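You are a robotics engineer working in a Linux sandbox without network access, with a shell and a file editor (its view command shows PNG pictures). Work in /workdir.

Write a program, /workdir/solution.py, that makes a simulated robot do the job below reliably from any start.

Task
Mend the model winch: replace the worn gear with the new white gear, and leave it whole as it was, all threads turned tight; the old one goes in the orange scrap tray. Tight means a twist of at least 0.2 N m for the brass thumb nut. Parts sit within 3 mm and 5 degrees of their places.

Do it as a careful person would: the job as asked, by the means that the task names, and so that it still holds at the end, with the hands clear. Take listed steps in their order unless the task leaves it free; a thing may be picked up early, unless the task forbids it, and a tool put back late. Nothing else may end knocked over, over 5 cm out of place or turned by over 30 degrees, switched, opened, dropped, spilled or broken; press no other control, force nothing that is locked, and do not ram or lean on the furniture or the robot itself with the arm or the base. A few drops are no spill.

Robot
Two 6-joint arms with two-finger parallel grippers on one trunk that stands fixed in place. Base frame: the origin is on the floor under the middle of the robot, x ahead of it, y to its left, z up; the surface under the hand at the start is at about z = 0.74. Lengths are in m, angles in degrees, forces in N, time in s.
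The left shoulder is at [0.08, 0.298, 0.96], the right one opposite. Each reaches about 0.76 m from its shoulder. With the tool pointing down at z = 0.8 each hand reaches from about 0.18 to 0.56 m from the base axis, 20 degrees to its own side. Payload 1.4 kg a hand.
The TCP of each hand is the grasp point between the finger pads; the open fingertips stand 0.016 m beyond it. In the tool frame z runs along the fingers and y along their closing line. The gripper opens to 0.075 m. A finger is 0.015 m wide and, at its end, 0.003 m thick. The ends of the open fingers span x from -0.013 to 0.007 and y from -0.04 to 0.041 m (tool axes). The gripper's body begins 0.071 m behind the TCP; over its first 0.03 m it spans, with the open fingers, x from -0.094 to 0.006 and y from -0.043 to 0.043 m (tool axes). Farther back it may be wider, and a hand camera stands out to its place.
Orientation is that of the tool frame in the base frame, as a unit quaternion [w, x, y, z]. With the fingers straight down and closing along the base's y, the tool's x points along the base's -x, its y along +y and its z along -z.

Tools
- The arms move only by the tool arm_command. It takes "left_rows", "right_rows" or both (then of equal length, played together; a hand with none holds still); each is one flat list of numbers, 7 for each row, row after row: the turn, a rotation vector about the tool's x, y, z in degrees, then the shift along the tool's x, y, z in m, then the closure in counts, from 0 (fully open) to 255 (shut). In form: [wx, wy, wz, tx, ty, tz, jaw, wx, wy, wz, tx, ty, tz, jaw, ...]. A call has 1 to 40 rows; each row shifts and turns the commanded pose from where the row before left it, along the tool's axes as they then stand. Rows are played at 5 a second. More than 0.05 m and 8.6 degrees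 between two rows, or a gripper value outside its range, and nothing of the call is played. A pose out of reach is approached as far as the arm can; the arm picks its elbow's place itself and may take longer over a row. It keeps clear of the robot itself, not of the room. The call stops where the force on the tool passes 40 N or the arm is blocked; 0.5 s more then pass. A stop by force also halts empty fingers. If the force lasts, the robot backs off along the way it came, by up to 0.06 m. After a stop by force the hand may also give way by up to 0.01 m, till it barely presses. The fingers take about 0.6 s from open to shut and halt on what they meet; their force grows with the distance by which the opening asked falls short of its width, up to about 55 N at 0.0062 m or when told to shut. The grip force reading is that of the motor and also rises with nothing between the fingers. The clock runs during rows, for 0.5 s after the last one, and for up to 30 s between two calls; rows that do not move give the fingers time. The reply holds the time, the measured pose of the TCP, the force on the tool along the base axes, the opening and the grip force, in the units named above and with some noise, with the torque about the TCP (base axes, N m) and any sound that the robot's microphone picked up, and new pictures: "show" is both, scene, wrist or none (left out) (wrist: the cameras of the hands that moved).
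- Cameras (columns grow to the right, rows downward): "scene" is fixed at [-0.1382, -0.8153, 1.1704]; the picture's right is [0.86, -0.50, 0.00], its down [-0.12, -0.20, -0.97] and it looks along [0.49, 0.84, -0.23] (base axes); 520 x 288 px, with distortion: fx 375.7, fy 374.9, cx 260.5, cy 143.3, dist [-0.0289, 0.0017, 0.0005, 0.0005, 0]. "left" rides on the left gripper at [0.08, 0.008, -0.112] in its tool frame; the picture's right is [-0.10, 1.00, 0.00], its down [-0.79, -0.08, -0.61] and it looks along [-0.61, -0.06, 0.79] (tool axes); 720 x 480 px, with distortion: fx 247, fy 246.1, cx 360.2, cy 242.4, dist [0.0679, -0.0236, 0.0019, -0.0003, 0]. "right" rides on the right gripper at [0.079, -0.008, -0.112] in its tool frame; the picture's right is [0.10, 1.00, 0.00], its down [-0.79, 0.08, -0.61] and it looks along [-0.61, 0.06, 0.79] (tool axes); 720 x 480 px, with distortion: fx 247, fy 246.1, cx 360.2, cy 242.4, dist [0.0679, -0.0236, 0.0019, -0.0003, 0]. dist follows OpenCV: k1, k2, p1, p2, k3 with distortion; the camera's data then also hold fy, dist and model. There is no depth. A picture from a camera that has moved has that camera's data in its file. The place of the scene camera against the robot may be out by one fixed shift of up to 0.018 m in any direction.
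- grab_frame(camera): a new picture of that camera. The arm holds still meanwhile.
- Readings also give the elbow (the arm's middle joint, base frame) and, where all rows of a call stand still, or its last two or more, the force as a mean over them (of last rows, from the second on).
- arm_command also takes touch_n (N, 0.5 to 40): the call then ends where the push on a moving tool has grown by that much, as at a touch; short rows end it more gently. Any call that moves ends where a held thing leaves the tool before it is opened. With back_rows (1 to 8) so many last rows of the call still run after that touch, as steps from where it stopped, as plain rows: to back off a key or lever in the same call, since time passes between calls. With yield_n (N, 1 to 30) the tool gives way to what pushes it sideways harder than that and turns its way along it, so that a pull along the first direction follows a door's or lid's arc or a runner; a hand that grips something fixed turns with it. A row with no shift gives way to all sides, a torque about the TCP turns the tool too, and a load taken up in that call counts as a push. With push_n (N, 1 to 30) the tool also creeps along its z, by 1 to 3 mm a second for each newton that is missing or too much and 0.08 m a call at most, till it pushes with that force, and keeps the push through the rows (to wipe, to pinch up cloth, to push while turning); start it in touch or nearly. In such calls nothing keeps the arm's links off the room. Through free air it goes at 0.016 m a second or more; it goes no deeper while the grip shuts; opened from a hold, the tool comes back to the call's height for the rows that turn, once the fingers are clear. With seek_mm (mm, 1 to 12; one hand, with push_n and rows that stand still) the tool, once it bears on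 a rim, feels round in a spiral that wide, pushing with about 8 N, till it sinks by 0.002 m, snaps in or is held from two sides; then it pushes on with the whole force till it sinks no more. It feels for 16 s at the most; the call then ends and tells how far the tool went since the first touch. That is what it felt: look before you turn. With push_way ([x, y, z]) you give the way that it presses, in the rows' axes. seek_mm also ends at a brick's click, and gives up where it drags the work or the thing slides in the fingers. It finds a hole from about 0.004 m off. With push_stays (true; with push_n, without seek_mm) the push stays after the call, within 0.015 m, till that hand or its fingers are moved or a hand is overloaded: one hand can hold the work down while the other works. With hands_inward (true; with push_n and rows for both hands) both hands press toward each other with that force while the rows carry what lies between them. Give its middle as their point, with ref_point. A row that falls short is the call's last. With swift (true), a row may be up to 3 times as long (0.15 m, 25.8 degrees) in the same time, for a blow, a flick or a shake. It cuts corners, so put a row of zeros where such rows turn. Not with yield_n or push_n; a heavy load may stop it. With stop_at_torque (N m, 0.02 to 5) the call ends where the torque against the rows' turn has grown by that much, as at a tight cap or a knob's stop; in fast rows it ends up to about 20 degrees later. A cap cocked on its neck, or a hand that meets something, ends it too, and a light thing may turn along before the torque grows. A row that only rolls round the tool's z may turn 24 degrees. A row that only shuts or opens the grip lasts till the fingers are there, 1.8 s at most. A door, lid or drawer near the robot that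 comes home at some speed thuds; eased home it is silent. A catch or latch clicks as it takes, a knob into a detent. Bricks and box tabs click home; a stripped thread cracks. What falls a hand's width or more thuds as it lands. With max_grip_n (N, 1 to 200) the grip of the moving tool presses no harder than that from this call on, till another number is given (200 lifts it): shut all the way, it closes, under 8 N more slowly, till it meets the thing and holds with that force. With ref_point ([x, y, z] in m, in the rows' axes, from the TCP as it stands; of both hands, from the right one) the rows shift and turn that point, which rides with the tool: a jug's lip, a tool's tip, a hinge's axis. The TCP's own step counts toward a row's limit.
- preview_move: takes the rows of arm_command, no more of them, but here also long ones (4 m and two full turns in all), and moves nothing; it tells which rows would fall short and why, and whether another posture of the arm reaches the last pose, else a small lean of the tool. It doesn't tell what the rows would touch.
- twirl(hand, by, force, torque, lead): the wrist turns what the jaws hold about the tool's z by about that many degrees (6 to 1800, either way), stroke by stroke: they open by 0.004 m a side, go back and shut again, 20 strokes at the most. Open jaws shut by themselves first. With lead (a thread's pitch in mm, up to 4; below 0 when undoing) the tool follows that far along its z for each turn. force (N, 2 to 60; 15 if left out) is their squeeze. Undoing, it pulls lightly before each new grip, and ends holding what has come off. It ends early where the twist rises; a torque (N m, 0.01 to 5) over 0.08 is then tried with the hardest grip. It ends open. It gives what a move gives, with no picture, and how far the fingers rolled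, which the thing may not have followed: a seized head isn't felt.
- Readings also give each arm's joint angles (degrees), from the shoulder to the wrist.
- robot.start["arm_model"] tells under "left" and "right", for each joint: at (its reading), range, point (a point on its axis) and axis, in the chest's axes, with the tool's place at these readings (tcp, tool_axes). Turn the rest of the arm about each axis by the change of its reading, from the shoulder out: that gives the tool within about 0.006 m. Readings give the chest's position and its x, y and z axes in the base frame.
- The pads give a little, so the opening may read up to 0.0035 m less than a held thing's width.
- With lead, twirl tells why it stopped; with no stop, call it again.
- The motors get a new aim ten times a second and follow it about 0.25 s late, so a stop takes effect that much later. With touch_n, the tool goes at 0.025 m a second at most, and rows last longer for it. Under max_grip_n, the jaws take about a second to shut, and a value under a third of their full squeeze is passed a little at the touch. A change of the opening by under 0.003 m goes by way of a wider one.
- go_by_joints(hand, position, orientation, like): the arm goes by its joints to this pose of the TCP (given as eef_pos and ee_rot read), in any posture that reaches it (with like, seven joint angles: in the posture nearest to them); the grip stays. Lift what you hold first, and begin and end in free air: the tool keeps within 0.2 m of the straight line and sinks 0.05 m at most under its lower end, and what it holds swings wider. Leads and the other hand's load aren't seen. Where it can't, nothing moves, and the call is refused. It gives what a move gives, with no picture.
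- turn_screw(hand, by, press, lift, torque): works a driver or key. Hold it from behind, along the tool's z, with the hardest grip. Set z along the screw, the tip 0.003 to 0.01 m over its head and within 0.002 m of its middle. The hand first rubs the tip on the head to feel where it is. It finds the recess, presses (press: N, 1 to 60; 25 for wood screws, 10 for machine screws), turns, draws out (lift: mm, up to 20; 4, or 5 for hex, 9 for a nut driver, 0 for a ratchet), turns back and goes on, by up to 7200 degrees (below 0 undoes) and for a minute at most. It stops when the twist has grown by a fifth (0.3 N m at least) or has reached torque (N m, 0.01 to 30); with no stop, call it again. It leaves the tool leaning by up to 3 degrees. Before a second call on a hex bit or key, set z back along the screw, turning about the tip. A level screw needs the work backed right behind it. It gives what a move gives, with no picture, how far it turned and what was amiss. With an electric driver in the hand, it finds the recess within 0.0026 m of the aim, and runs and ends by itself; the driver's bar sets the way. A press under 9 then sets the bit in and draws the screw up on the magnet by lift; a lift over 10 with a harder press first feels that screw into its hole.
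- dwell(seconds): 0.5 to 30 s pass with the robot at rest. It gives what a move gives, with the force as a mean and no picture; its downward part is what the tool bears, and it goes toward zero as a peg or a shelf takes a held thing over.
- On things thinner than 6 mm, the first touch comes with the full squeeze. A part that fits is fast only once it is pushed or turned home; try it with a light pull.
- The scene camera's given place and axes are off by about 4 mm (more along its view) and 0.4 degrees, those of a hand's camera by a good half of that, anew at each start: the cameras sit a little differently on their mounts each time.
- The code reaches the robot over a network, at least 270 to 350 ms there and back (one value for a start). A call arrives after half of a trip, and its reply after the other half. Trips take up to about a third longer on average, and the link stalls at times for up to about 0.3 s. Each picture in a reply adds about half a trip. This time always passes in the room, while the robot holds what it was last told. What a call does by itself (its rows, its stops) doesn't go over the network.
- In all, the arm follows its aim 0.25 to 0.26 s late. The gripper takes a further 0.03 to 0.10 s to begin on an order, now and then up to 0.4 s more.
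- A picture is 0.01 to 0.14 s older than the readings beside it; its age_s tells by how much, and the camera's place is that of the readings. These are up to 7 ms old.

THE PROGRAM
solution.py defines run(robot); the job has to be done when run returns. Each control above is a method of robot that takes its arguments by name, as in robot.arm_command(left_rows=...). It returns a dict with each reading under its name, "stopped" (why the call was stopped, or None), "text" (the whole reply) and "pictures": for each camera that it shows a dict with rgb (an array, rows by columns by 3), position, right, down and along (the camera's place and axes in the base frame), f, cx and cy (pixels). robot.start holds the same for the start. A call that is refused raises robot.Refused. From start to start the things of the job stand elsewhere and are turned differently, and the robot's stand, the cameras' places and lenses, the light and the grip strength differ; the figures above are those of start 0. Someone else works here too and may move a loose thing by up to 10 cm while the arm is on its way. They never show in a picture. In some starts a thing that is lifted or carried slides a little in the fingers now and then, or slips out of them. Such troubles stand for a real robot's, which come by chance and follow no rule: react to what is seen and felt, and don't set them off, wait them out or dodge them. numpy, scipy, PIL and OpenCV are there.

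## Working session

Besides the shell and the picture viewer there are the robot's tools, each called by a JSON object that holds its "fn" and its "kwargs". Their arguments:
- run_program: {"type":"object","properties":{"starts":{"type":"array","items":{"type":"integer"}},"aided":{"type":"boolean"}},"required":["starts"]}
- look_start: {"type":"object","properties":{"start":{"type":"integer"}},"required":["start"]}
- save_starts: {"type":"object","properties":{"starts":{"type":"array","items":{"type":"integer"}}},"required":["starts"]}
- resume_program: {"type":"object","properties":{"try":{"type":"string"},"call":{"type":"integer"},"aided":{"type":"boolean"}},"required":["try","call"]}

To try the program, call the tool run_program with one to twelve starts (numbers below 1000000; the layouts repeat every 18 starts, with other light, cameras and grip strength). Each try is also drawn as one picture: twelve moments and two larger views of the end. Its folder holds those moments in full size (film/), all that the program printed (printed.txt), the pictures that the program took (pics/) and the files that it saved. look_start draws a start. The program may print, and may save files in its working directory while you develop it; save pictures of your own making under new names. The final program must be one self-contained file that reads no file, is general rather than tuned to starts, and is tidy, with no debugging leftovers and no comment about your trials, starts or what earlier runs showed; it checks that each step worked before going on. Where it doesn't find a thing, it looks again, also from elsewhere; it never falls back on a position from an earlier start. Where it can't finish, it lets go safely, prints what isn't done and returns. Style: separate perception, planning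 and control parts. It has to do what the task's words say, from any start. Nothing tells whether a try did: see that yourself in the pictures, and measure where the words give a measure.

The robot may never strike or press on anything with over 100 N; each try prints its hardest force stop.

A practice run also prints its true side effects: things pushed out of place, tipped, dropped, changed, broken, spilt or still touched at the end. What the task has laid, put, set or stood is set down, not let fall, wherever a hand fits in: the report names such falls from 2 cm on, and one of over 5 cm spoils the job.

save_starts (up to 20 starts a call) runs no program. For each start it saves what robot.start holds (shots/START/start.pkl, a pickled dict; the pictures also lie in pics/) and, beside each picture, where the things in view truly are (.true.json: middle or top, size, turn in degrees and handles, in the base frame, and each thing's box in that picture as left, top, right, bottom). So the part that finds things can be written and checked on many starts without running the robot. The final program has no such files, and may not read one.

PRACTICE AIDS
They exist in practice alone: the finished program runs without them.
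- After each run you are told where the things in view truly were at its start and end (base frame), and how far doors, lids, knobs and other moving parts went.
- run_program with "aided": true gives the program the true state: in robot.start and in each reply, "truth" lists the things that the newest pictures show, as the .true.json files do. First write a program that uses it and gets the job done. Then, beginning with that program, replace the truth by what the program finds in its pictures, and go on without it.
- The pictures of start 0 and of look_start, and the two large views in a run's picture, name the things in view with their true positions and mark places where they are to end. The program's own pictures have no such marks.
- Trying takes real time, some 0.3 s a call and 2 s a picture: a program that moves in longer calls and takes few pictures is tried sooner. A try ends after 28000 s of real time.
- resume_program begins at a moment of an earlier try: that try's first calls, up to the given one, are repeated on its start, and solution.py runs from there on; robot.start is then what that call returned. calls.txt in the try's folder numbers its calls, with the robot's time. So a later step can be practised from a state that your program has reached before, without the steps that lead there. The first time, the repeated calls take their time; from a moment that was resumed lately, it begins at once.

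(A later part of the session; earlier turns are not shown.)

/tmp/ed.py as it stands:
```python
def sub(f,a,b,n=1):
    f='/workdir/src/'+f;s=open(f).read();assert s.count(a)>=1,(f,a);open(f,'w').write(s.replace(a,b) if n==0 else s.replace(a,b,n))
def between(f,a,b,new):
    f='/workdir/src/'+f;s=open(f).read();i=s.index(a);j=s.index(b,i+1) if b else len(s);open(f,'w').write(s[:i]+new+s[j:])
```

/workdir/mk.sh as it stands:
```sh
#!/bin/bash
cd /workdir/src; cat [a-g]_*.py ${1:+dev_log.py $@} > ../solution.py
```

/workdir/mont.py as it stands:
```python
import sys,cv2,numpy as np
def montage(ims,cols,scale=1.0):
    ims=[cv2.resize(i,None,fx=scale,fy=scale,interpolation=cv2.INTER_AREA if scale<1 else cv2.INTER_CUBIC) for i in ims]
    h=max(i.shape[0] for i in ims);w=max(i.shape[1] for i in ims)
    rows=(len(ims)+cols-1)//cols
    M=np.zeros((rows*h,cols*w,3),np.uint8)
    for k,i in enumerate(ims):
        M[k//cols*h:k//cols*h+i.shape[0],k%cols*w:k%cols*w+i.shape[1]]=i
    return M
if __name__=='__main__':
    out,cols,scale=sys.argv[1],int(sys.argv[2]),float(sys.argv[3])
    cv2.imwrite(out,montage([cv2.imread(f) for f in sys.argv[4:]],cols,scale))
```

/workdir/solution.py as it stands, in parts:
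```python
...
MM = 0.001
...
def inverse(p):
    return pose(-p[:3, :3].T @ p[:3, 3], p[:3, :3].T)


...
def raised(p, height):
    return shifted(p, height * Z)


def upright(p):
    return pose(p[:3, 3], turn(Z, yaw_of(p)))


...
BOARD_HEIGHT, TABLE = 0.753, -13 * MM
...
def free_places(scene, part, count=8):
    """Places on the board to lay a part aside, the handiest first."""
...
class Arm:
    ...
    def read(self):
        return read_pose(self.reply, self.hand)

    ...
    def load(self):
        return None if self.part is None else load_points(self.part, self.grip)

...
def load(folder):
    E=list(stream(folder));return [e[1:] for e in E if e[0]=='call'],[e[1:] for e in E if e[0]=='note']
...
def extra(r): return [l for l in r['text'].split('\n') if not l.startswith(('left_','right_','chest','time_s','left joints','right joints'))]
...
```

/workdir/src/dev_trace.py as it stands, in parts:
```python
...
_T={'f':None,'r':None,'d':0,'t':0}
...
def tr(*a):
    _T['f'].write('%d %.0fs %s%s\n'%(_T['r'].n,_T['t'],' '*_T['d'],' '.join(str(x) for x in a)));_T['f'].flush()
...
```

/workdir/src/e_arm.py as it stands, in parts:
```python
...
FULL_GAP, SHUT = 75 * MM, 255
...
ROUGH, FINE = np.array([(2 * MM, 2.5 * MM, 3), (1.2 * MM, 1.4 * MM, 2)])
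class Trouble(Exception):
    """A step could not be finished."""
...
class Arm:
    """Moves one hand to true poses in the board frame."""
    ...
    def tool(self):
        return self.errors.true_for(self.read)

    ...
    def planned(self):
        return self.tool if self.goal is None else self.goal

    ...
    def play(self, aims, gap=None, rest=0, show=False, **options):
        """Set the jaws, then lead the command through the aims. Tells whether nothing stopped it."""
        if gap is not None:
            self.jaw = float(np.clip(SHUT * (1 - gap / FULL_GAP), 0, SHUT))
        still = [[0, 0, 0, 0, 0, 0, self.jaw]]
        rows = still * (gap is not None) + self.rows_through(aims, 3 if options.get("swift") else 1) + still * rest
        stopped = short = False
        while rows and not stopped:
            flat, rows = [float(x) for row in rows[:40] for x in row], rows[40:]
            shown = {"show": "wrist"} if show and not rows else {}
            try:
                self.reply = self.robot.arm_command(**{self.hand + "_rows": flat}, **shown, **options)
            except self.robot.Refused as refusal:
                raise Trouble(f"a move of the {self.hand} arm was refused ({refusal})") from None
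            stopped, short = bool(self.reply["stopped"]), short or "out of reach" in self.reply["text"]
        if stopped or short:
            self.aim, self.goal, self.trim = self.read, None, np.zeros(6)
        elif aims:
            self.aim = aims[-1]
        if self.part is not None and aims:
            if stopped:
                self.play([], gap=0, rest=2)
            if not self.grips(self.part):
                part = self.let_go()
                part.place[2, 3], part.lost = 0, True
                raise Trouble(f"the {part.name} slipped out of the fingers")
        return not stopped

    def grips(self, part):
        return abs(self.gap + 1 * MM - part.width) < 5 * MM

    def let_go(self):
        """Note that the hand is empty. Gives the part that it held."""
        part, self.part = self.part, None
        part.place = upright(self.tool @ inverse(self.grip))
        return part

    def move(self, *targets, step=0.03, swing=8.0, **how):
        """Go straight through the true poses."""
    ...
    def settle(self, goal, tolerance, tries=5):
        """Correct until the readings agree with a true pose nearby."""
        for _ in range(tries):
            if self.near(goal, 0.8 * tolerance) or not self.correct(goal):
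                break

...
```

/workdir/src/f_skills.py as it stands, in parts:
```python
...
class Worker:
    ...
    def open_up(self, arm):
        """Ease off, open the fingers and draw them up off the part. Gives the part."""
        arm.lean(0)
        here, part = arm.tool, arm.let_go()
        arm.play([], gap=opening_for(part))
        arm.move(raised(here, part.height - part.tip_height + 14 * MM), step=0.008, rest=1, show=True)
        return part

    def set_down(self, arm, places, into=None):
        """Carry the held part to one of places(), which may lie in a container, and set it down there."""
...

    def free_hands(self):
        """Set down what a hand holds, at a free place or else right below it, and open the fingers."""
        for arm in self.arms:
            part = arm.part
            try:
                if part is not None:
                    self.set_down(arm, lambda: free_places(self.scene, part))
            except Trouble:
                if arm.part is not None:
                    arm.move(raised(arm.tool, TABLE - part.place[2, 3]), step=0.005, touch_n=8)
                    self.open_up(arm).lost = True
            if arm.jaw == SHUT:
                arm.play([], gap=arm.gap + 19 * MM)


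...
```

```bash
cd /workdir && cat > /tmp/sl.py <<'E'
exec(open('/workdir/ov.py').read())
for F,c in (('022_start57',473),('020_start30',408),('020_start19',178)):
    log,notes=load('/workdir/runs/'+F)
    for i in range(c-4,c+2):
        n,k,r=log[i]
        print(F,i,len(k.get('left_rows',[]))//7,r['time_s'],r['left_eef_pos'],r['left_finger_gap'],r['stopped'],[x for x in extra(r) if x.strip() and 'picture' not in x])
E
python3 /tmp/sl.py; grep -h UNLOCATED runs/022_*/trace.txt | cut -c1-150 | shuf -n 30 --random-source=solution.py
```

```text
022_start57 469 3 877.5 [0.3772, 0.0607, 0.7838] 0.0251 None []
022_start57 470 1 878.6 [0.3785, 0.0578, 0.7896] 0.0251 None []
365 706s  look l (-88.7 169.6 31.3) y-90 t0 gap 27.4 F[0.2, 0.2, -1.8] M-0.01 fit 13/54 UNLOCATED jump 0.0mm 0.0d bearin (-88.7 168.3 14.2) y-0.3 t0.2
362 702s  look l (-89.0 170.1 17.0) y-90 t0 gap 27.4 F[-1.4, -0.8, 3.1] M0.01 fit 11/34 UNLOCATED jump 0.0mm 0.0d
244 536s   look l (-89.7 165.5 17.7) y90 t0 gap 27.6 F[0.6, -0.4, 1.1] M-0.01 fit 27/27 UNLOCATED jump 0.0mm 0.0d bearin (-89.4 166.1 1.1) y0.2 t0.1  
351 700s  look l (-87.8 170.3 30.5) y-90 t0 gap 27.4 F[0.3, 0.8, -2.2] M0.02 fit 15/38 UNLOCATED jump 0.0mm 0.0d bearin (-87.9 168.2 13.2) y0.2 t0.3  
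195 431s  look l (-90.2 167.7 40.3) y-90 t0 gap 27.6 F[-0.1, 0.2, -0.6] M0.01 fit 36/37 UNLOCATED jump 0.0mm 0.0d bearin (-90.1 165.8 24.5) y0.1 t0.2 
353 689s  look l (-89.4 170.3 30.7) y-90 t0 gap 47.2 F[-0.6, 0.2, -0.5] M-0.02 fit 10/43 UNLOCATED jump 0.0mm 0.0d
348 696s  look l (-88.6 170.1 17.3) y-90 t0 gap 27.4 F[-1.2, -0.4, 1.8] M-0.04 fit 15/33 UNLOCATED jump 0.0mm 0.0d
233 492s   look l (-105.4 -160.3 27.6) y-40 t8 gap 46.4 F[-0.3, -0.5, 0.9] M-0.01 fit 42/90 UNLOCATED jump 0.0mm 0.0d drum (-102.7 -162.1 -0.3) y50.2 
308 612s   look l (-104.3 -226.3 81.8) y-45 t16 gap 66.4 F[-0.6, 1.5, 0.7] M0.03 fit 39/80 UNLOCATED jump 0.0mm 0.0d
332 664s  look l (-91.2 167.8 29.3) y-90 t1 gap 27.5 F[0.7, 0.2, -0.7] M0.00 fit 30/30 UNLOCATED jump 0.0mm 0.0d bearin (-91.6 166.3 12.8) y-0.3 t0.4 
176 382s   look l (-89.2 166.9 19.3) y-90 t0 gap 27.3 F[-0.2, -0.6, 3.5] M-0.01 fit 28/28 UNLOCATED jump 0.0mm 0.0d bearin (-89.4 166.3 0.4) y-0.1 t0.
211 455s  look l (-91.5 168.6 36.3) y-90 t0 gap 47.4 F[-1.5, 0.6, -2.0] M-0.04 fit 8/58 UNLOCATED jump 0.0mm 0.0d
189 384s   look l (-87.7 167.4 18.6) y-90 t0 gap 27.7 F[-0.2, 0.3, 4.9] M0.03 fit 28/28 UNLOCATED jump 0.0mm 0.0d bearin (-88.2 165.2 2.2) y0.1 t0.1  
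316 604s  look l (-86.9 166.0 17.9) y-91 t0 gap 27.4 F[-0.9, 0.5, 5.2] M0.02 fit 29/29 UNLOCATED jump 0.0mm 0.0d
321 628s  look l (-100.1 -225.7 27.0) y-46 t16 gap 66.4 F[-0.9, 0.8, 0.5] M0.00 fit 10/34 UNLOCATED jump 0.0mm 0.0d
196 436s   look l (-89.6 167.0 17.8) y-90 t0 gap 27.6 F[-1.0, 0.0, 2.9] M-0.01 fit 28/28 UNLOCATED jump 0.0mm 0.0d bearin (-89.5 165.1 2.1) y0.1 t0.0 
190 387s   look l (-87.7 167.4 18.5) y-90 t0 gap 27.7 F[-0.4, -0.9, 8.1] M0.08 fit 28/28 UNLOCATED jump 0.0mm 0.0d bearin (-88.2 165.2 2.1) y0.1 t0.1 
318 624s  look l (-100.7 -224.7 28.1) y-46 t16 gap 66.4 F[0.1, -0.4, 0.1] M0.01 fit 11/34 UNLOCATED jump 0.0mm 0.0d
207 448s   look l (-89.4 168.9 17.0) y-90 t0 gap 27.3 F[-0.5, -0.7, 5.1] M0.02 fit 13/34 UNLOCATED jump 0.0mm 0.0d bearin (-89.5 166.4 1.4) y-0.1 t0.1
4 16s   look l (9.6 -151.5 108.9) y-36 t30 gap 74.9 F[-1.0, 0.7, 0.5] M0.01 fit 35/45 UNLOCATED jump 0.5mm 0.0d
212 459s  look l (-87.9 171.4 34.2) y-90 t0 gap 47.4 F[-0.6, -0.7, -0.6] M0.02 fit 27/31 UNLOCATED jump 0.0mm 0.0d
254 526s   look l (17.5 -174.8 34.5) y-46 t24 gap 15.6 F[-2.2, 3.0, 1.9] M-0.03 fit 31/43 UNLOCATED jump 0.0mm 0.0d worn g (21.8 -180.1 5.5) y13.5 t0.
315 620s  look l (-100.2 -226.3 63.9) y-45 t16 gap 66.4 F[-0.6, 1.0, -1.2] M0.01 fit 27/62 UNLOCATED jump 0.0mm 0.0d
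197 438s   look l (-89.5 167.5 17.8) y-90 t0 gap 27.6 F[-0.3, -0.2, 3.5] M0.00 fit 28/28 UNLOCATED jump 0.0mm 0.0d bearin (-89.4 165.6 2.1) y0.1 t0.0 
324 652s  look l (-89.4 166.5 30.6) y-90 t0 gap 47.5 F[-0.1, -0.5, 1.6] M-0.01 fit 30/30 UNLOCATED jump 0.0mm 0.0d
369 717s  look l (9.9 -202.3 49.7) y-50 t40 gap 36.5 F[0.2, -0.9, -0.8] M0.00 fit 12/22 UNLOCATED jump 0.0mm 0.0d
284 547s  look l (-125.1 -162.8 26.5) y-81 t0 gap 66.4 F[-0.3, 0.6, 0.8] M-0.01 fit 20/28 UNLOCATED jump 0.0mm 0.0d
256 532s   look l (18.1 -174.8 34.6) y-46 t25 gap 15.6 F[0.7, -0.7, 2.7] M-0.01 fit 35/44 UNLOCATED jump 0.0mm 0.0d worn g (22.6 -180.4 5.7) y13.5 t0.
216 435s   look l (-124.9 -163.1 25.7) y-80 t1 gap 46.6 F[-0.3, -0.1, 1.7] M-0.01 fit 22/34 UNLOCATED jump 0.0mm 0.0d drum (-125.1 -163.2 -0.0) y9.9 t
253 521s  look l (16.7 -173.7 56.7) y-46 t24 gap 15.6 F[3.4, -3.1, -0.2] M-0.02 fit 39/48 UNLOCATED jump 0.0mm 0.0d worn g (21.0 -179.0 27.7) y13.7 t0Traceback (most recent call last):
  File "/tmp/sl.py", line 6, in <module>
    print(F,i,len(k.get('left_rows',[]))//7,r['time_s'],r['left_eef_pos'],r['left_finger_gap'],r['stopped'],[x for x in extra(r) if x.strip() and 'picture' not in x])
                                            ~^^^^^^^^^^
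KeyError: 'time_s'
```

```bash
cd /workdir && sed -i "s/        print(F,i/        if 'time_s' in r: print(F,i/" /tmp/sl.py && python3 /tmp/sl.py
```

```text
022_start57 469 3 877.5 [0.3772, 0.0607, 0.7838] 0.0251 None []
022_start57 470 1 878.6 [0.3785, 0.0578, 0.7896] 0.0251 None []
022_start57 472 4 881.9 [0.3785, 0.0595, 0.8259] 0.0002 stopped in row 4 (left hand): the held thing left the tool; the commanded pose is now the measured one ['stopped in row 4 (left hand): the held thing left the tool; the commanded pose is now the measured one']
022_start57 473 3 883.4 [0.3784, 0.0591, 0.8261] 0.0002 None []
022_start57 474 1 884.6 [0.3783, 0.059, 0.8262] 0.019 None []
020_start30 404 2 743.3 [0.347, 0.2616, 0.7723] 0.0244 None []
020_start30 405 3 745.0 [0.3447, 0.2616, 0.7833] 0.0244 None []
020_start30 407 7 748.4 [0.3478, 0.2621, 0.8668] 0.0 stopped in row 7 (left hand): the held thing left the tool; the commanded pose is now the measured one ['stopped in row 7 (left hand): the held thing left the tool; the commanded pose is now the measured one']
020_start30 408 3 749.8 [0.3478, 0.2621, 0.8669] 0.0 None []
020_start30 409 1 751.0 [0.3478, 0.2622, 0.8669] 0.0188 None []
020_start19 174 6 418.2 [0.4786, 0.0742, 0.8561] 0.0246 None []
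020_start19 175 1 419.6 [0.4769, 0.0742, 0.8565] 0.0246 None []
020_start19 176 1 420.7 [0.4781, 0.0743, 0.8605] 0.0246 None []
020_start19 178 1 422.9 [0.4787, 0.0745, 0.8681] 0.0191 None []
020_start19 179 1 424.6 [0.479, 0.0734, 0.8704] 0.038 None []
```

```bash
cd /workdir && cat > /tmp/e2.py <<'E'
exec(open('/tmp/ed.py').read())
between('e_arm.py','        if self.part is not None and aims:','    def grips','''        if aims and self.part is not None and not self.part.lost and (stopped or not self.grips(self.part)):
            self.check_load()
        return not stopped

    def check_load(self):
        """Shut the fingers anew and feel for the held part. One that has slipped may still be caught awry."""
        part = self.part
        self.play([], gap=0, rest=2)
        if not self.grips(part):
            part.lost = True
            if self.gap < 3 * MM:
                self.let_go()
            raise Trouble(f"the {part.name} slipped in the fingers")

''')
sub('e_arm.py','''        part.place = upright(self.tool @ inverse(self.grip))
''','''        part.place = upright(self.tool @ inverse(self.grip))
        if part.lost:
            part.place[2, 3] = 0
''')
between('f_skills.py','    def free_hands','            if arm.jaw == SHUT:','''    def free_hands(self):
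        """Set down what a hand holds, at a free place or else right below it, and open the fingers."""
        for arm in self.arms:
            part = arm.part
            if part is not None and not part.lost:
                with suppress(Trouble):
                    self.set_down(arm, lambda: free_places(self.scene, part))
            if arm.part is not None:
                part.lost, foot = True, (arm.tool @ inverse(arm.grip))[2, 3]
                arm.move(raised(arm.tool, TABLE - foot), step=0.005, touch_n=8)
                self.open_up(arm)
''')
E
python3 /tmp/e2.py && cat > src/dev_slip.py <<'E'

import random as _rnd
_S={'done':set(),'z0':None,'h':None,'last':None}
_mv=Arm.move
def move(s,*targets,**k):
    p=s.part
    if p is not _S['last']:
        _S['last']=p;_S['h']=None
        if p is not None and _T['k'] not in _S['done']:
            _S['z0']=s.tool[2,3];_S['h']=_rnd.uniform(18,30)*MM
    if p is not None and _S['h'] and targets[0][2,3]-_S['z0']>_S['h']+2*MM:
        h=_S['h'];_S['h']=None;_S['done'].add(_T['k']);s.part=None
        g=raised(s.planned,_S['z0']+h-s.planned[2,3]);_mv(s,g,step=.006);s.settle(g,2*ROUGH,tries=2)
        tr('INJECT',p.name,'lift %.0f'%((s.tool[2,3]-_S['z0'])*1e3))
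        s.play([],gap=p.width+5*MM);s.jaw=SHUT;s.part=p
        _mv(s,raised(s.planned,24*MM),step=.008)
    return _mv(s,*targets,**k)
Arm.move=move
def screw_down(w,n): pass
E
./mk.sh dev_trace.py dev_slip.py && python3 -c "exec(open('solution.py').read())" && sed -n '/def free_hands/,/^class/p' src/f_skills.py
```

```text
    def free_hands(self):
        """Set down what a hand holds, at a free place or else right below it, and open the fingers."""
        for arm in self.arms:
            part = arm.part
            if part is not None and not part.lost:
                with suppress(Trouble):
                    self.set_down(arm, lambda: free_places(self.scene, part))
            if arm.part is not None:
                part.lost, foot = True, (arm.tool @ inverse(arm.grip))[2, 3]
                arm.move(raised(arm.tool, TABLE - foot), step=0.005, touch_n=8)
                self.open_up(arm)
            if arm.jaw == SHUT:
                arm.play([], gap=arm.gap + 19 * MM)


class NutTurner:
```

{"fn": "run_program", "kwargs": {"starts": [66,67,68,69,70,71,76,79], "aided": true}}

```text
start 66: the program ran to its end; ended at 1083 s after 608 calls; force stops 0; side effects: none; picture: runs/023_start66/film.png
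truly, at the start (base frame, m): white gear middle [0.229, 0.05, 0.765], turned -9.0 degrees; winch drum middle [0.38, 0.118, 0.798], turned -90.0 degrees; bearing bar middle [0.38, 0.135, 0.823], turned -90.0 degrees; brass thumb nut middle [0.38, 0.197, 0.834], turned -90.0 degrees; brass thumb nut middle [0.38, 0.073, 0.834], turned -90.0 degrees; worn gear middle [0.38, 0.151, 0.789], turned -90.0 degrees; orange scrap tray top [0.396, -0.046, 0.757], turned 69.0 degrees; orange scrap tray middle [0.396, -0.046, 0.763], turned 69.0 degrees; winch housing middle [0.38, 0.135, 0.796], turned -90.0 degrees; winch repair board middle [0.34, 0.135, 0.75], turned -90.0 degrees; folded club t-shirt middle [0.34, -0.263, 0.771], turned -89.0 degrees; folded club t-shirt middle [0.348, -0.258, 0.75], turned -91.0 degrees; winch leaflet middle [0.64, 0.307, 0.873], turned -89.0 degrees; teal club t-shirt middle [0.654, -0.057, 0.775], its own corners (two of the hem, then the upper outer ends) [[0.68, -0.1, 0.741], [0.643, -0.06, 0.741], [0.679, 0.053, 0.741], [0.688, -0.027, 0.741]], the middle of its top edge [0.673, -0.033, 0.806], 16% lying open
truly, at the end (base frame, m): white gear middle [0.38, 0.151, 0.789], turned -43.0 degrees; winch drum middle [0.38, 0.118, 0.798], turned -78.0 degrees; bearing bar middle [0.38, 0.135, 0.823], turned -90.0 degrees; brass thumb nut middle [0.38, 0.197, 0.84], turned 94.0 degrees; brass thumb nut middle [0.38, 0.073, 0.84], turned 115.0 degrees; worn gear middle [0.398, -0.047, 0.769], turned -41.0 degrees; orange scrap tray top [0.396, -0.046, 0.757], turned 69.0 degrees; folded club t-shirt middle [0.34, -0.263, 0.771], turned -89.0 degrees; folded club t-shirt middle [0.348, -0.258, 0.75], turned -91.0 degrees; winch repair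 board middle [0.34, 0.135, 0.75], turned -90.0 degrees; winch housing middle [0.38, 0.135, 0.796], turned -90.0 degrees
TROUBLE 192 the bearing bar slipped in the fingers
Once more, as the bearing bar slipped in the fingers.
TROUBLE 234 the drum slipped in the fingers
Once more, as the drum slipped in the fingers.
TROUBLE 281 the worn gear slipped in the fingers
Once more, as the worn gear slipped in the fingers.
TROUBLE 327 the white gear slipped in the fingers
Once more, as the white gear slipped in the fingers.
TROUBLE 382 the drum slipped in the fingers
Once more, as the drum slipped in the fingers.
TROUBLE 434 the bearing bar slipped in the fingers
Once more, as the bearing bar slipped in the fingers.
TROUBLE 455 the bearing bar slipped in the fingers
Once more, as the bearing bar slipped in the fingers.
TROUBLE 512 the first thumb nut slipped in the fingers
Once more, as the first thumb nut slipped in the fingers.
TROUBLE 568 the second thumb nut slipped in the fingers
Once more, as the second thumb nut slipped in the fingers.
Done: the winch is whole, with the white gear in it, and the worn gear lies in the tray.
calls 608 robot time 1082.5 real 2542 cpu 88

start 67: the program ran to its end; ended at 1214 s after 700 calls; force stops 0; side effects: none; picture: runs/023_start67/film.png
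truly, at the start (base frame, m): white gear middle [0.302, -0.021, 0.765], turned -62.0 degrees; winch drum middle [0.43, -0.032, 0.798], turned -90.0 degrees; bearing bar middle [0.43, -0.015, 0.823], turned -90.0 degrees; brass thumb nut middle [0.43, 0.047, 0.834], turned -90.0 degrees; brass thumb nut middle [0.43, -0.077, 0.834], turned -90.0 degrees; worn gear middle [0.43, 0.001, 0.789], turned -90.0 degrees; orange scrap tray top [0.288, -0.178, 0.757], turned 66.0 degrees; orange scrap tray middle [0.288, -0.178, 0.763], turned 66.0 degrees; winch housing middle [0.43, -0.015, 0.796], turned -90.0 degrees; winch repair board middle [0.39, -0.015, 0.75], turned -90.0 degrees; folded club t-shirt middle [0.39, -0.413, 0.771], turned -89.0 degrees; folded club t-shirt middle [0.398, -0.408, 0.75], turned -91.0 degrees; winch leaflet middle [0.726, 0.13, 0.873], turned -95.0 degrees
truly, at the end (base frame, m): white gear middle [0.43, 0.001, 0.789], turned -18.0 degrees; winch drum middle [0.43, -0.032, 0.798], turned -85.0 degrees; bearing bar middle [0.43, -0.016, 0.823], turned -90.0 degrees; brass thumb nut middle [0.43, 0.047, 0.84], turned 5.0 degrees; brass thumb nut middle [0.43, -0.077, 0.84], turned -161.0 degrees; worn gear middle [0.285, -0.18, 0.769], turned -178.0 degrees; orange scrap tray top [0.288, -0.178, 0.757], turned 66.0 degrees; folded club t-shirt middle [0.39, -0.413, 0.771], turned -89.0 degrees; folded club t-shirt middle [0.398, -0.408, 0.75], turned -91.0 degrees; orange scrap tray middle [0.288, -0.178, 0.763], turned 66.0 degrees
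TROUBLE 205 the bearing bar slipped in the fingers
Once more, as the bearing bar slipped in the fingers.
TROUBLE 254 the drum slipped in the fingers
Once more, as the drum slipped in the fingers.
TROUBLE 317 the worn gear slipped in the fingers
Once more, as the worn gear slipped in the fingers.
TROUBLE 385 the white gear slipped in the fingers
Once more, as the white gear slipped in the fingers.
TROUBLE 446 the drum slipped in the fingers
Once more, as the drum slipped in the fingers.
TROUBLE 535 the bearing bar slipped in the fingers
Once more, as the bearing bar slipped in the fingers.
TROUBLE 601 the first thumb nut slipped in the fingers
Once more, as the first thumb nut slipped in the fingers.
TROUBLE 655 the second thumb nut slipped in the fingers
Once more, as the second thumb nut slipped in the fingers.
Done: the winch is whole, with the white gear in it, and the worn gear lies in the tray.
calls 700 robot time 1214.3 real 3036 cpu 95

start 68: the program ran to its end; ended at 1137 s after 608 calls; force stops 0; side effects: none; picture: runs/023_start68/film.png
truly, at the start (base frame, m): white gear middle [0.502, 0.269, 0.765], turned -173.0 degrees; winch drum middle [0.48, 0.119, 0.798], turned -90.0 degrees; bearing bar middle [0.48, 0.135, 0.823], turned -90.0 degrees; brass thumb nut middle [0.48, 0.197, 0.834], turned -90.0 degrees; brass thumb nut middle [0.48, 0.073, 0.834], turned -90.0 degrees; worn gear middle [0.48, 0.152, 0.789], turned -90.0 degrees; orange scrap tray top [0.452, -0.025, 0.757], turned 121.0 degrees; orange scrap tray middle [0.452, -0.025, 0.763], turned 121.0 degrees; winch repair board middle [0.44, 0.135, 0.75], turned -90.0 degrees; winch housing middle [0.48, 0.135, 0.796], turned -90.0 degrees; folded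 club t-shirt middle [0.44, -0.263, 0.771], turned -89.0 degrees; folded club t-shirt middle [0.448, -0.258, 0.75], turned -91.0 degrees
truly, at the end (base frame, m): white gear middle [0.479, 0.151, 0.789], turned 94.0 degrees; winch drum middle [0.48, 0.118, 0.798], turned -91.0 degrees; bearing bar middle [0.364, 0.134, 0.764], turned -90.0 degrees; brass thumb nut middle [0.422, 0.265, 0.76], turned 142.0 degrees; brass thumb nut middle [0.358, 0.015, 0.76], turned 105.0 degrees; worn gear middle [0.456, -0.028, 0.769], turned -32.0 degrees; orange scrap tray top [0.452, -0.025, 0.757], turned 121.0 degrees; folded club t-shirt middle [0.44, -0.263, 0.771], turned -89.0 degrees; folded club t-shirt middle [0.448, -0.258, 0.75], turned -91.0 degrees; winch repair board middle [0.44, 0.135, 0.75], turned -90.0 degrees
TROUBLE 232 the bearing bar slipped in the fingers
Once more, as the bearing bar slipped in the fingers.
TROUBLE 279 the drum slipped in the fingers
Once more, as the drum slipped in the fingers.
TROUBLE 329 the worn gear slipped in the fingers
Once more, as the worn gear slipped in the fingers.
TROUBLE 374 the white gear slipped in the fingers
Once more, as the white gear slipped in the fingers.
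TROUBLE 440 the drum slipped in the fingers
Once more, as the drum slipped in the fingers.
TROUBLE 501 the bearing bar slipped in the fingers
Once more, as the bearing bar slipped in the fingers.
TROUBLE 529 the fingers do not get round the bearing bar
Once more, as the fingers do not get round the bearing bar.
TROUBLE 554 the fingers do not get round the bearing bar
Once more, as the fingers do not get round the bearing bar.
TROUBLE 577 the fingers do not get round the bearing bar
Once more, as the fingers do not get round the bearing bar.
TROUBLE 605 the fingers do not get round the bearing bar
Stopped, as the fingers do not get round the bearing bar. Not done: fit the bearing bar; screw the first thumb nut tight; screw the second thumb nut tight; see that the worn gear is still in the tray
calls 608 robot time 1137.2 real 2634 cpu 95

start 69: the program ran to its end; ended at 1248 s after 695 calls; force stops 0; side effects: none; picture: runs/023_start69/film.png
truly, at the start (base frame, m): white gear middle [0.355, -0.132, 0.765], turned 99.0 degrees; winch drum middle [0.43, 0.018, 0.798], turned -90.0 degrees; bearing bar middle [0.43, 0.035, 0.823], turned -90.0 degrees; brass thumb nut middle [0.43, 0.097, 0.834], turned -90.0 degrees; brass thumb nut middle [0.43, -0.027, 0.834], turned -90.0 degrees; worn gear middle [0.43, 0.051, 0.789], turned -90.0 degrees; orange scrap tray top [0.445, -0.165, 0.757], turned -90.0 degrees; orange scrap tray middle [0.445, -0.165, 0.763], turned -90.0 degrees; folded club t-shirt middle [0.39, -0.363, 0.771], turned -89.0 degrees; folded club t-shirt middle [0.398, -0.358, 0.75], turned -91.0 degrees; winch repair board middle [0.39, 0.035, 0.75], turned -90.0 degrees; winch housing middle [0.43, 0.035, 0.796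], turned -90.0 degrees
truly, at the end (base frame, m): white gear middle [0.43, 0.051, 0.789], turned 68.0 degrees; winch drum middle [0.43, 0.018, 0.798], turned -96.0 degrees; bearing bar middle [0.318, 0.035, 0.764], turned -90.0 degrees; brass thumb nut middle [0.373, 0.163, 0.76], turned 163.0 degrees; brass thumb nut middle [0.355, -0.076, 0.76], turned 63.0 degrees; worn gear middle [0.456, -0.165, 0.769], turned -139.0 degrees; orange scrap tray top [0.445, -0.165, 0.757], turned -90.0 degrees; folded club t-shirt middle [0.39, -0.363, 0.771], turned -89.0 degrees; folded club t-shirt middle [0.398, -0.358, 0.75], turned -91.0 degrees; orange scrap tray middle [0.445, -0.165, 0.763], turned -90.0 degrees
TROUBLE 106 the first thumb nut slipped in the fingers
Once more, as the first thumb nut slipped in the fingers.
TROUBLE 271 the bearing bar slipped in the fingers
Once more, as the bearing bar slipped in the fingers.
TROUBLE 312 the drum slipped in the fingers
Once more, as the drum slipped in the fingers.
TROUBLE 364 the worn gear slipped in the fingers
Once more, as the worn gear slipped in the fingers.
TROUBLE 424 the white gear slipped in the fingers
Once more, as the white gear slipped in the fingers.
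TROUBLE 499 the drum slipped in the fingers
Once more, as the drum slipped in the fingers.
TROUBLE 570 the bearing bar slipped in the fingers
Once more, as the bearing bar slipped in the fingers.
TROUBLE 603 the fingers do not get round the bearing bar
Once more, as the fingers do not get round the bearing bar.
TROUBLE 633 the fingers do not get round the bearing bar
Once more, as the fingers do not get round the bearing bar.
TROUBLE 663 the fingers do not get round the bearing bar
Once more, as the fingers do not get round the bearing bar.
TROUBLE 692 the fingers do not get round the bearing bar
Stopped, as the fingers do not get round the bearing bar. Not done: fit the bearing bar; screw the first thumb nut tight; screw the second thumb nut tight; see that the worn gear is still in the tray
calls 695 robot time 1247.5 real 2827 cpu 90

start 70: the program ran to its end; ended at 976 s after 484 calls; force stops 0; side effects: none; picture: runs/023_start70/film.png
truly, at the start (base frame, m): white gear middle [0.409, 0.311, 0.765], turned -148.0 degrees; winch drum middle [0.48, 0.168, 0.798], turned -90.0 degrees; bearing bar middle [0.48, 0.185, 0.823], turned -90.0 degrees; brass thumb nut middle [0.48, 0.247, 0.834], turned -90.0 degrees; brass thumb nut middle [0.48, 0.123, 0.834], turned -90.0 degrees; worn gear middle [0.48, 0.201, 0.789], turned -90.0 degrees; orange scrap tray top [0.458, -0.007, 0.757], turned -34.0 degrees; winch repair board middle [0.44, 0.185, 0.75], turned -90.0 degrees; winch housing middle [0.48, 0.185, 0.796], turned -90.0 degrees; orange scrap tray middle [0.458, -0.007, 0.763], turned -34.0 degrees; folded club t-shirt middle [0.44, -0.213, 0.771], turned -89.0 degrees; folded club t-shirt middle [0.448, -0.208, 0.75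], turned -91.0 degrees
truly, at the end (base frame, m): white gear middle [0.479, 0.202, 0.789], turned 113.0 degrees; winch drum middle [0.48, 0.169, 0.798], turned -87.0 degrees; bearing bar middle [0.366, 0.184, 0.764], turned -90.0 degrees; brass thumb nut middle [0.478, 0.321, 0.76], turned 130.0 degrees; brass thumb nut middle [0.4, 0.066, 0.76], turned 113.0 degrees; worn gear middle [0.46, -0.006, 0.769], turned -35.0 degrees; orange scrap tray top [0.458, -0.007, 0.757], turned -34.0 degrees; folded club t-shirt middle [0.44, -0.213, 0.771], turned -89.0 degrees; folded club t-shirt middle [0.448, -0.208, 0.75], turned -91.0 degrees; winch repair board middle [0.44, 0.185, 0.75], turned -90.0 degrees; winch housing middle [0.48, 0.185, 0.796], turned -90.0 degrees
TROUBLE 188 the bearing bar slipped in the fingers
Once more, as the bearing bar slipped in the fingers.
TROUBLE 227 the drum slipped in the fingers
Once more, as the drum slipped in the fingers.
TROUBLE 273 the worn gear slipped in the fingers
Once more, as the worn gear slipped in the fingers.
TROUBLE 321 the white gear slipped in the fingers
Once more, as the white gear slipped in the fingers.
TROUBLE 378 the drum slipped in the fingers
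Once more, as the drum slipped in the fingers.
TROUBLE 434 the bearing bar slipped in the fingers
Once more, as the bearing bar slipped in the fingers.
TROUBLE 446 the fingers do not get round the bearing bar
Once more, as the fingers do not get round the bearing bar.
TROUBLE 456 the fingers do not get round the bearing bar
Once more, as the fingers do not get round the bearing bar.
TROUBLE 466 the fingers do not get round the bearing bar
Once more, as the fingers do not get round the bearing bar.
TROUBLE 482 the fingers do not get round the bearing bar
Stopped, as the fingers do not get round the bearing bar. Not done: fit the bearing bar; screw the first thumb nut tight; screw the second thumb nut tight; see that the worn gear is still in the tray
calls 484 robot time 975.9 real 2335 cpu 98

start 71: the program ran to its end; ended at 890 s after 447 calls; force stops 0; side effects: none; picture: runs/023_start71/film.png
truly, at the start (base frame, m): white gear middle [0.345, -0.242, 0.765], turned -97.0 degrees; winch drum middle [0.48, -0.031, 0.798], turned -90.0 degrees; bearing bar middle [0.48, -0.015, 0.823], turned -90.0 degrees; brass thumb nut middle [0.48, 0.047, 0.834], turned -90.0 degrees; brass thumb nut middle [0.48, -0.077, 0.834], turned -90.0 degrees; worn gear middle [0.48, 0.002, 0.789], turned -90.0 degrees; orange scrap tray top [0.495, -0.215, 0.757], turned -90.0 degrees; winch repair board middle [0.44, -0.015, 0.75], turned -90.0 degrees; winch housing middle [0.48, -0.015, 0.796], turned -90.0 degrees; orange scrap tray middle [0.495, -0.215, 0.763], turned -90.0 degrees; folded club t-shirt middle [0.44, -0.413, 0.771], turned -89.0 degrees; folded club t-shirt middle [0.448, -0.408, 0.75], turned -91.0 degrees
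truly, at the end (base frame, m): white gear middle [0.48, 0.001, 0.789], turned 58.0 degrees; winch drum middle [0.48, -0.032, 0.798], turned -101.0 degrees; bearing bar middle [0.402, 0.03, 0.757], turned -97.0 degrees; brass thumb nut middle [0.418, 0.119, 0.76], turned 102.0 degrees; brass thumb nut middle [0.414, -0.142, 0.76], turned 166.0 degrees; worn gear middle [0.493, -0.215, 0.769], turned -159.0 degrees; orange scrap tray top [0.495, -0.215, 0.757], turned -90.0 degrees; folded club t-shirt middle [0.44, -0.413, 0.771], turned -89.0 degrees; folded club t-shirt middle [0.448, -0.408, 0.75], turned -91.0 degrees; orange scrap tray middle [0.495, -0.215, 0.763], turned -90.0 degrees
TROUBLE 238 the bearing bar slipped in the fingers
Once more, as the bearing bar slipped in the fingers.
TROUBLE 258 the drum slipped in the fingers
Once more, as the drum slipped in the fingers.
TROUBLE 305 the worn gear slipped in the fingers
Once more, as the worn gear slipped in the fingers.
TROUBLE 351 the white gear slipped in the fingers
Once more, as the white gear slipped in the fingers.
TROUBLE 415 the drum slipped in the fingers
Once more, as the drum slipped in the fingers.
TROUBLE 444 the bearing bar is out of reach
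Once more, as the bearing bar is out of reach.
TROUBLE 444 the bearing bar is out of reach
Once more, as the bearing bar is out of reach.
TROUBLE 444 the bearing bar is out of reach
Once more, as the bearing bar is out of reach.
TROUBLE 444 the bearing bar is out of reach
Once more, as the bearing bar is out of reach.
TROUBLE 444 the bearing bar is out of reach
Stopped, as the bearing bar is out of reach. Not done: fit the bearing bar; screw the first thumb nut tight; screw the second thumb nut tight; see that the worn gear is still in the tray
calls 447 robot time 889.6 real 2150 cpu 65

start 76: the program ran to its end; ended at 1005 s after 539 calls; force stops 0; side effects: none; picture: runs/023_start76/film.png
truly, at the start (base frame, m): white gear middle [0.443, 0.06, 0.765], turned -81.0 degrees; winch drum middle [0.53, 0.118, 0.798], turned -90.0 degrees; bearing bar middle [0.53, 0.135, 0.823], turned -90.0 degrees; brass thumb nut middle [0.53, 0.197, 0.834], turned -90.0 degrees; brass thumb nut middle [0.53, 0.073, 0.834], turned -90.0 degrees; worn gear middle [0.53, 0.151, 0.789], turned -90.0 degrees; orange scrap tray top [0.545, -0.065, 0.757], turned -90.0 degrees; winch repair board middle [0.49, 0.135, 0.75], turned -90.0 degrees; winch housing middle [0.53, 0.135, 0.796], turned -90.0 degrees; orange scrap tray middle [0.545, -0.065, 0.763], turned -90.0 degrees; folded club t-shirt middle [0.49, -0.263, 0.771], turned -89.0 degrees; folded club t-shirt middle [0.498, -0.258, 0.75], turned -91.0 degrees; winch leaflet middle [0.77, 0.312, 0.873], turned -96.0 degrees
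truly, at the end (base frame, m): white gear middle [0.53, 0.151, 0.789], turned -139.0 degrees; winch drum middle [0.53, 0.118, 0.798], turned 148.0 degrees; bearing bar middle [0.466, 0.135, 0.757], turned -91.0 degrees; brass thumb nut middle [0.495, 0.263, 0.76], turned 152.0 degrees; brass thumb nut middle [0.463, -0.001, 0.76], turned 109.0 degrees; worn gear middle [0.545, -0.067, 0.769], turned -99.0 degrees; folded club t-shirt middle [0.49, -0.263, 0.771], turned -89.0 degrees; folded club t-shirt middle [0.498, -0.258, 0.75], turned -91.0 degrees
TROUBLE 290 the bearing bar slipped in the fingers
Once more, as the bearing bar slipped in the fingers.
TROUBLE 325 the drum slipped in the fingers
Once more, as the drum slipped in the fingers.
TROUBLE 371 the worn gear slipped in the fingers
Once more, as the worn gear slipped in the fingers.
TROUBLE 440 the white gear slipped in the fingers
Once more, as the white gear slipped in the fingers.
TROUBLE 495 the drum slipped in the fingers
Once more, as the drum slipped in the fingers.
TROUBLE 536 the bearing bar is out of reach
Once more, as the bearing bar is out of reach.
TROUBLE 536 the bearing bar is out of reach
Once more, as the bearing bar is out of reach.
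TROUBLE 536 the bearing bar is out of reach
Once more, as the bearing bar is out of reach.
TROUBLE 536 the bearing bar is out of reach
Once more, as the bearing bar is out of reach.
TROUBLE 536 the bearing bar is out of reach
Stopped, as the bearing bar is out of reach. Not done: fit the bearing bar; screw the first thumb nut tight; screw the second thumb nut tight; see that the worn gear is still in the tray
calls 539 robot time 1004.4 real 2433 cpu 75

start 79: the program ran to its end; ended at 1373 s after 655 calls; force stops 0; side effects: none; picture: runs/023_start79/film.png
truly, at the start (base frame, m): white gear middle [0.428, 0.189, 0.765], turned 44.0 degrees; winch drum middle [0.53, 0.168, 0.798], turned -90.0 degrees; bearing bar middle [0.53, 0.185, 0.823], turned -90.0 degrees; brass thumb nut middle [0.53, 0.247, 0.834], turned -90.0 degrees; brass thumb nut middle [0.53, 0.123, 0.834], turned -90.0 degrees; worn gear middle [0.53, 0.201, 0.789], turned -90.0 degrees; orange scrap tray top [0.441, 0.003, 0.757], turned -153.0 degrees; orange scrap tray middle [0.441, 0.003, 0.763], turned -153.0 degrees; winch repair board middle [0.49, 0.185, 0.75], turned -90.0 degrees; winch housing middle [0.53, 0.185, 0.796], turned -90.0 degrees; folded club t-shirt middle [0.49, -0.213, 0.771], turned -89.0 degrees; folded club t-shirt middle [0.498, -0.208, 0.75], turned -91.0 degrees
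truly, at the end (base frame, m): white gear middle [0.53, 0.201, 0.789], turned -31.0 degrees; winch drum middle [0.53, 0.168, 0.798], turned 166.0 degrees; bearing bar middle [0.53, 0.185, 0.823], turned -90.0 degrees; brass thumb nut middle [0.523, 0.249, 0.84], turned 95.0 degrees; brass thumb nut middle [0.424, 0.088, 0.76], turned 93.0 degrees; worn gear middle [0.438, -0.002, 0.769], turned -44.0 degrees; orange scrap tray top [0.441, 0.003, 0.757], turned -153.0 degrees; folded club t-shirt middle [0.49, -0.213, 0.771], turned -89.0 degrees; folded club t-shirt middle [0.498, -0.208, 0.75], turned -91.0 degrees; winch repair board middle [0.49, 0.185, 0.75], turned -90.0 degrees
TROUBLE 93 the first thumb nut slipped in the fingers
Once more, as the first thumb nut slipped in the fingers.
TROUBLE 263 the bearing bar slipped in the fingers
Once more, as the bearing bar slipped in the fingers.
TROUBLE 318 the drum slipped in the fingers
Once more, as the drum slipped in the fingers.
TROUBLE 381 the worn gear slipped in the fingers
Once more, as the worn gear slipped in the fingers.
TROUBLE 426 the white gear slipped in the fingers
Once more, as the white gear slipped in the fingers.
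TROUBLE 484 the drum slipped in the fingers
Once more, as the drum slipped in the fingers.
TROUBLE 557 the bearing bar slipped in the fingers
Once more, as the bearing bar slipped in the fingers.
TROUBLE 609 the fingers do not get round the first thumb nut
Once more, as the fingers do not get round the first thumb nut.
TROUBLE 621 the fingers do not get round the first thumb nut
Once more, as the fingers do not get round the first thumb nut.
TROUBLE 631 the fingers do not get round the first thumb nut
Once more, as the fingers do not get round the first thumb nut.
TROUBLE 643 the fingers do not get round the first thumb nut
Once more, as the fingers do not get round the first thumb nut.
TROUBLE 654 the fingers do not get round the first thumb nut
Stopped, as the fingers do not get round the first thumb nut. Not done: screw the first thumb nut tight; screw the second thumb nut tight; see that the worn gear is still in the tray
calls 655 robot time 1373.2 real 3219 cpu 125
```

```bash
cd /workdir && awk '/STEP 10/{f=1} f' runs/023_start79/trace.txt | cut -c1-210 | head -75
```

```text
597 1152s STEP 10 put_on_nut first thumb nut
597 1152s take first thumb nut
597 1152s  travel left (-90.8 -345.3 6.6) y-50 t40
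598 1159s   look l (-93.2 -345.6 125.2) y-50 t40 gap 45.1 F[-0.3, 1.4, -0.5] M0.01 fit 11/21 UNLOCATED jump 0.0mm 0.0d
598 1159s  = measure False first  (-83.7 -353.8 -13.0) y-0.0 t0.0 true(-106 -97 0 y93 t0) 0/81
598 1159s  find first thumb nut
598 1159s   travel right (-84.7 -354.1 125.6) y16 t0
601 1175s    look r (-74.2 -352.6 149.5) y16 t1 gap 74.9 F[-0.3, -0.9, -0.4] M0.02 fit 190/227  jump 11.8mm 1.2d
601 1175s   = measure False first  (-83.7 -353.8 -13.0) y-0.0 t0.0 true(-106 -97 0 y93 t0) 10/79
601 1175s   = measure True first  (-60.5 -344.6 -13.0) y0.0 t0.0 true(-106 -97 0 y93 t0) 40/80
601 1175s  travel right (-69.2 -347.8 7.2) y20 t32
602 1179s   look r (-70.9 -352.0 129.0) y21 t31 gap 45.0 F[2.8, 0.9, -0.4] M-0.02 fit 154/239  jump 4.1mm 2.2d
602 1179s  = measure False first  (-60.5 -344.6 -13.0) y0.0 t0.0 true(-106 -97 0 y93 t0) 30/81
602 1179s  = measure False first  (-60.5 -344.6 -13.0) y0.0 t0.0 true(-106 -97 0 y93 t0) 33/81
602 1179s  find first thumb nut
602 1179s   travel right (-61.4 -344.9 116.3) y19 t0
603 1183s    look r (-61.0 -339.5 121.0) y18 t1 gap 75.0 F[3.7, 1.1, 1.0] M0.01 fit 134/152  jump 4.7mm 1.3d
603 1183s   = measure True first  (-60.3 -345.0 -13.0) y-0.0 t0.0 true(-106 -97 0 y93 t0) 43/80
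603 1183s  travel right (-69.1 -348.1 7.2) y20 t32
604 1187s   look r (-69.5 -350.4 124.4) y20 t32 gap 44.9 F[1.0, 0.3, -0.1] M0.00 fit 142/221  jump 0.8mm 0.3d
604 1187s  = measure False first  (-60.3 -345.0 -13.0) y-0.0 t0.0 true(-106 -97 0 y93 t0) 28/81
604 1187s  = measure False first  (-60.3 -345.0 -13.0) y-0.0 t0.0 true(-106 -97 0 y93 t0) 32/81
604 1187s  = measure False first  (-60.3 -345.0 -13.0) y-0.0 t0.0 true(-106 -97 0 y93 t0) 18/81
604 1187s  find first thumb nut
604 1187s   travel right (-61.3 -345.3 116.7) y19 t0
605 1190s    look r (-61.5 -344.3 119.4) y19 t1 gap 74.9 F[-0.5, -0.7, -0.2] M0.05 fit 135/157  jump 1.2mm 0.1d
605 1190s   = measure True first  (-60.2 -344.5 -13.0) y0.0 t0.0 true(-106 -97 0 y93 t0) 42/79
605 1190s  travel right (-69.0 -347.7 7.2) y20 t32
606 1195s   look r (-69.5 -347.7 123.5) y20 t31 gap 44.8 F[1.0, 0.0, -0.1] M-0.03 fit 145/216  jump 0.1mm 0.1d
606 1195s  = measure False first  (-60.2 -344.5 -13.0) y0.0 t0.0 true(-106 -97 0 y93 t0) 31/81
606 1195s  = measure False first  (-60.2 -344.5 -13.0) y0.0 t0.0 true(-106 -97 0 y93 t0) 30/81
606 1195s  = measure False first  (-60.2 -344.5 -13.0) y0.0 t0.0 true(-106 -97 0 y93 t0) 17/81
606 1195s  find first thumb nut
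606 1195s   travel right (-61.2 -344.9 116.2) y19 t0
607 1198s    look r (-60.9 -345.6 118.9) y19 t1 gap 74.8 F[-4.5, -0.8, 0.0] M-0.04 fit 132/155  jump 1.1mm 0.3d
607 1198s   = measure True first  (-59.9 -344.6 -13.0) y0.0 t0.0 true(-106 -97 0 y93 t0) 44/79
607 1198s  travel right (-68.6 -347.8 7.2) y20 t32
608 1202s   look r (-68.3 -349.0 124.0) y20 t32 gap 45.3 F[1.4, 0.2, 0.4] M0.02 fit 148/218  jump 0.3mm 0.1d
608 1202s  = measure False first  (-59.9 -344.6 -13.0) y0.0 t0.0 true(-106 -97 0 y93 t0) 26/81
608 1202s  = measure False first  (-59.9 -344.6 -13.0) y0.0 t0.0 true(-106 -97 0 y93 t0) 30/81
608 1202s  = measure False first  (-59.9 -344.6 -13.0) y0.0 t0.0 true(-106 -97 0 y93 t0) 18/81
608 1202s  find first thumb nut
608 1202s   travel right (-60.8 -344.9 116.3) y19 t0
609 1206s    look r (-60.3 -344.4 117.3) y19 t0 gap 74.6 F[-1.4, -0.3, -0.3] M-0.02 fit 133/156  jump 1.2mm 0.2d
609 1206s   = measure True first  (-60.6 -344.5 -13.0) y0.0 t0.0 true(-106 -97 0 y93 t0) 40/79
609 1206s  TROUBLE the fingers do not get round the first thumb nut
609 1206s free_hands 
609 1206s take first thumb nut
609 1206s  travel right (-69.4 -347.7 7.2) y20 t32
610 1210s   look r (-69.8 -348.6 123.7) y20 t32 gap 44.9 F[1.1, 0.2, 0.6] M0.01 fit 148/218  jump 0.2mm 0.1d
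610 1210s  = measure False first  (-60.6 -344.5 -13.0) y0.0 t0.0 true(-106 -97 0 y93 t0) 28/81
610 1210s  = measure False first  (-60.6 -344.5 -13.0) y0.0 t0.0 true(-106 -97 0 y93 t0) 34/81
610 1210s  = measure False first  (-60.6 -344.5 -13.0) y0.0 t0.0 true(-106 -97 0 y93 t0) 20/81
610 1210s  find first thumb nut
610 1210s   travel right (-61.6 -344.8 116.2) y19 t0
611 1214s    look r (-61.5 -345.9 117.7) y19 t1 gap 74.9 F[0.0, 0.0, 0.0] M0.00 fit 132/152  jump 0.6mm 0.1d
611 1214s   = measure True first  (-60.4 -344.6 -13.0) y0.0 t0.0 true(-106 -97 0 y93 t0) 42/79
611 1214s  travel right (-69.2 -347.7 7.2) y20 t32
612 1218s   look r (-68.6 -347.9 123.3) y20 t32 gap 45.2 F[1.2, 0.5, -0.8] M0.01 fit 141/216  jump 0.2mm 0.2d
612 1218s  = measure False first  (-60.4 -344.6 -13.0) y0.0 t0.0 true(-106 -97 0 y93 t0) 23/81
612 1218s  = measure False first  (-60.4 -344.6 -13.0) y0.0 t0.0 true(-106 -97 0 y93 t0) 31/81
612 1218s  = measure False first  (-60.4 -344.6 -13.0) y0.0 t0.0 true(-106 -97 0 y93 t0) 19/81
612 1218s  find first thumb nut
612 1218s   travel right (-61.4 -344.9 116.3) y19 t0
613 1222s    look r (-61.4 -343.4 117.5) y19 t1 gap 75.0 F[-0.3, 0.3, -0.8] M-0.01 fit 134/155  jump 0.3mm 0.1d
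613 1222s   = measure True first  (-60.2 -344.6 -13.0) y0.0 t0.0 true(-106 -97 0 y93 t0) 43/79
613 1222s  travel right (-68.9 -347.8 7.2) y20 t32
614 1226s   look r (-68.3 -349.0 122.8) y20 t32 gap 45.2 F[1.0, 0.1, 0.1] M0.03 fit 139/216  jump 0.4mm 0.1d
614 1226s  = measure False first  (-60.2 -344.6 -13.0) y0.0 t0.0 true(-106 -97 0 y93 t0) 27/81
614 1226s  = measure False first  (-60.2 -344.6 -13.0) y0.0 t0.0 true(-106 -97 0 y93 t0) 30/81
614 1226s  = measure False first  (-60.2 -344.6 -13.0) y0.0 t0.0 true(-106 -97 0 y93 t0) 20/81
614 1226s  find first thumb nut
614 1226s   travel right (-61.1 -344.9 116.3) y19 t0
616 1231s    look r (-61.4 -344.1 118.2) y19 t1 gap 75.0 F[-4.6, -1.4, -0.7] M-0.04 fit 137/156  jump 0.7mm 0.2d
616 1231s   = measure True first  (-60.2 -343.5 -13.0) y0.0 t0.0 true(-106 -97 0 y93 t0) 45/79
```

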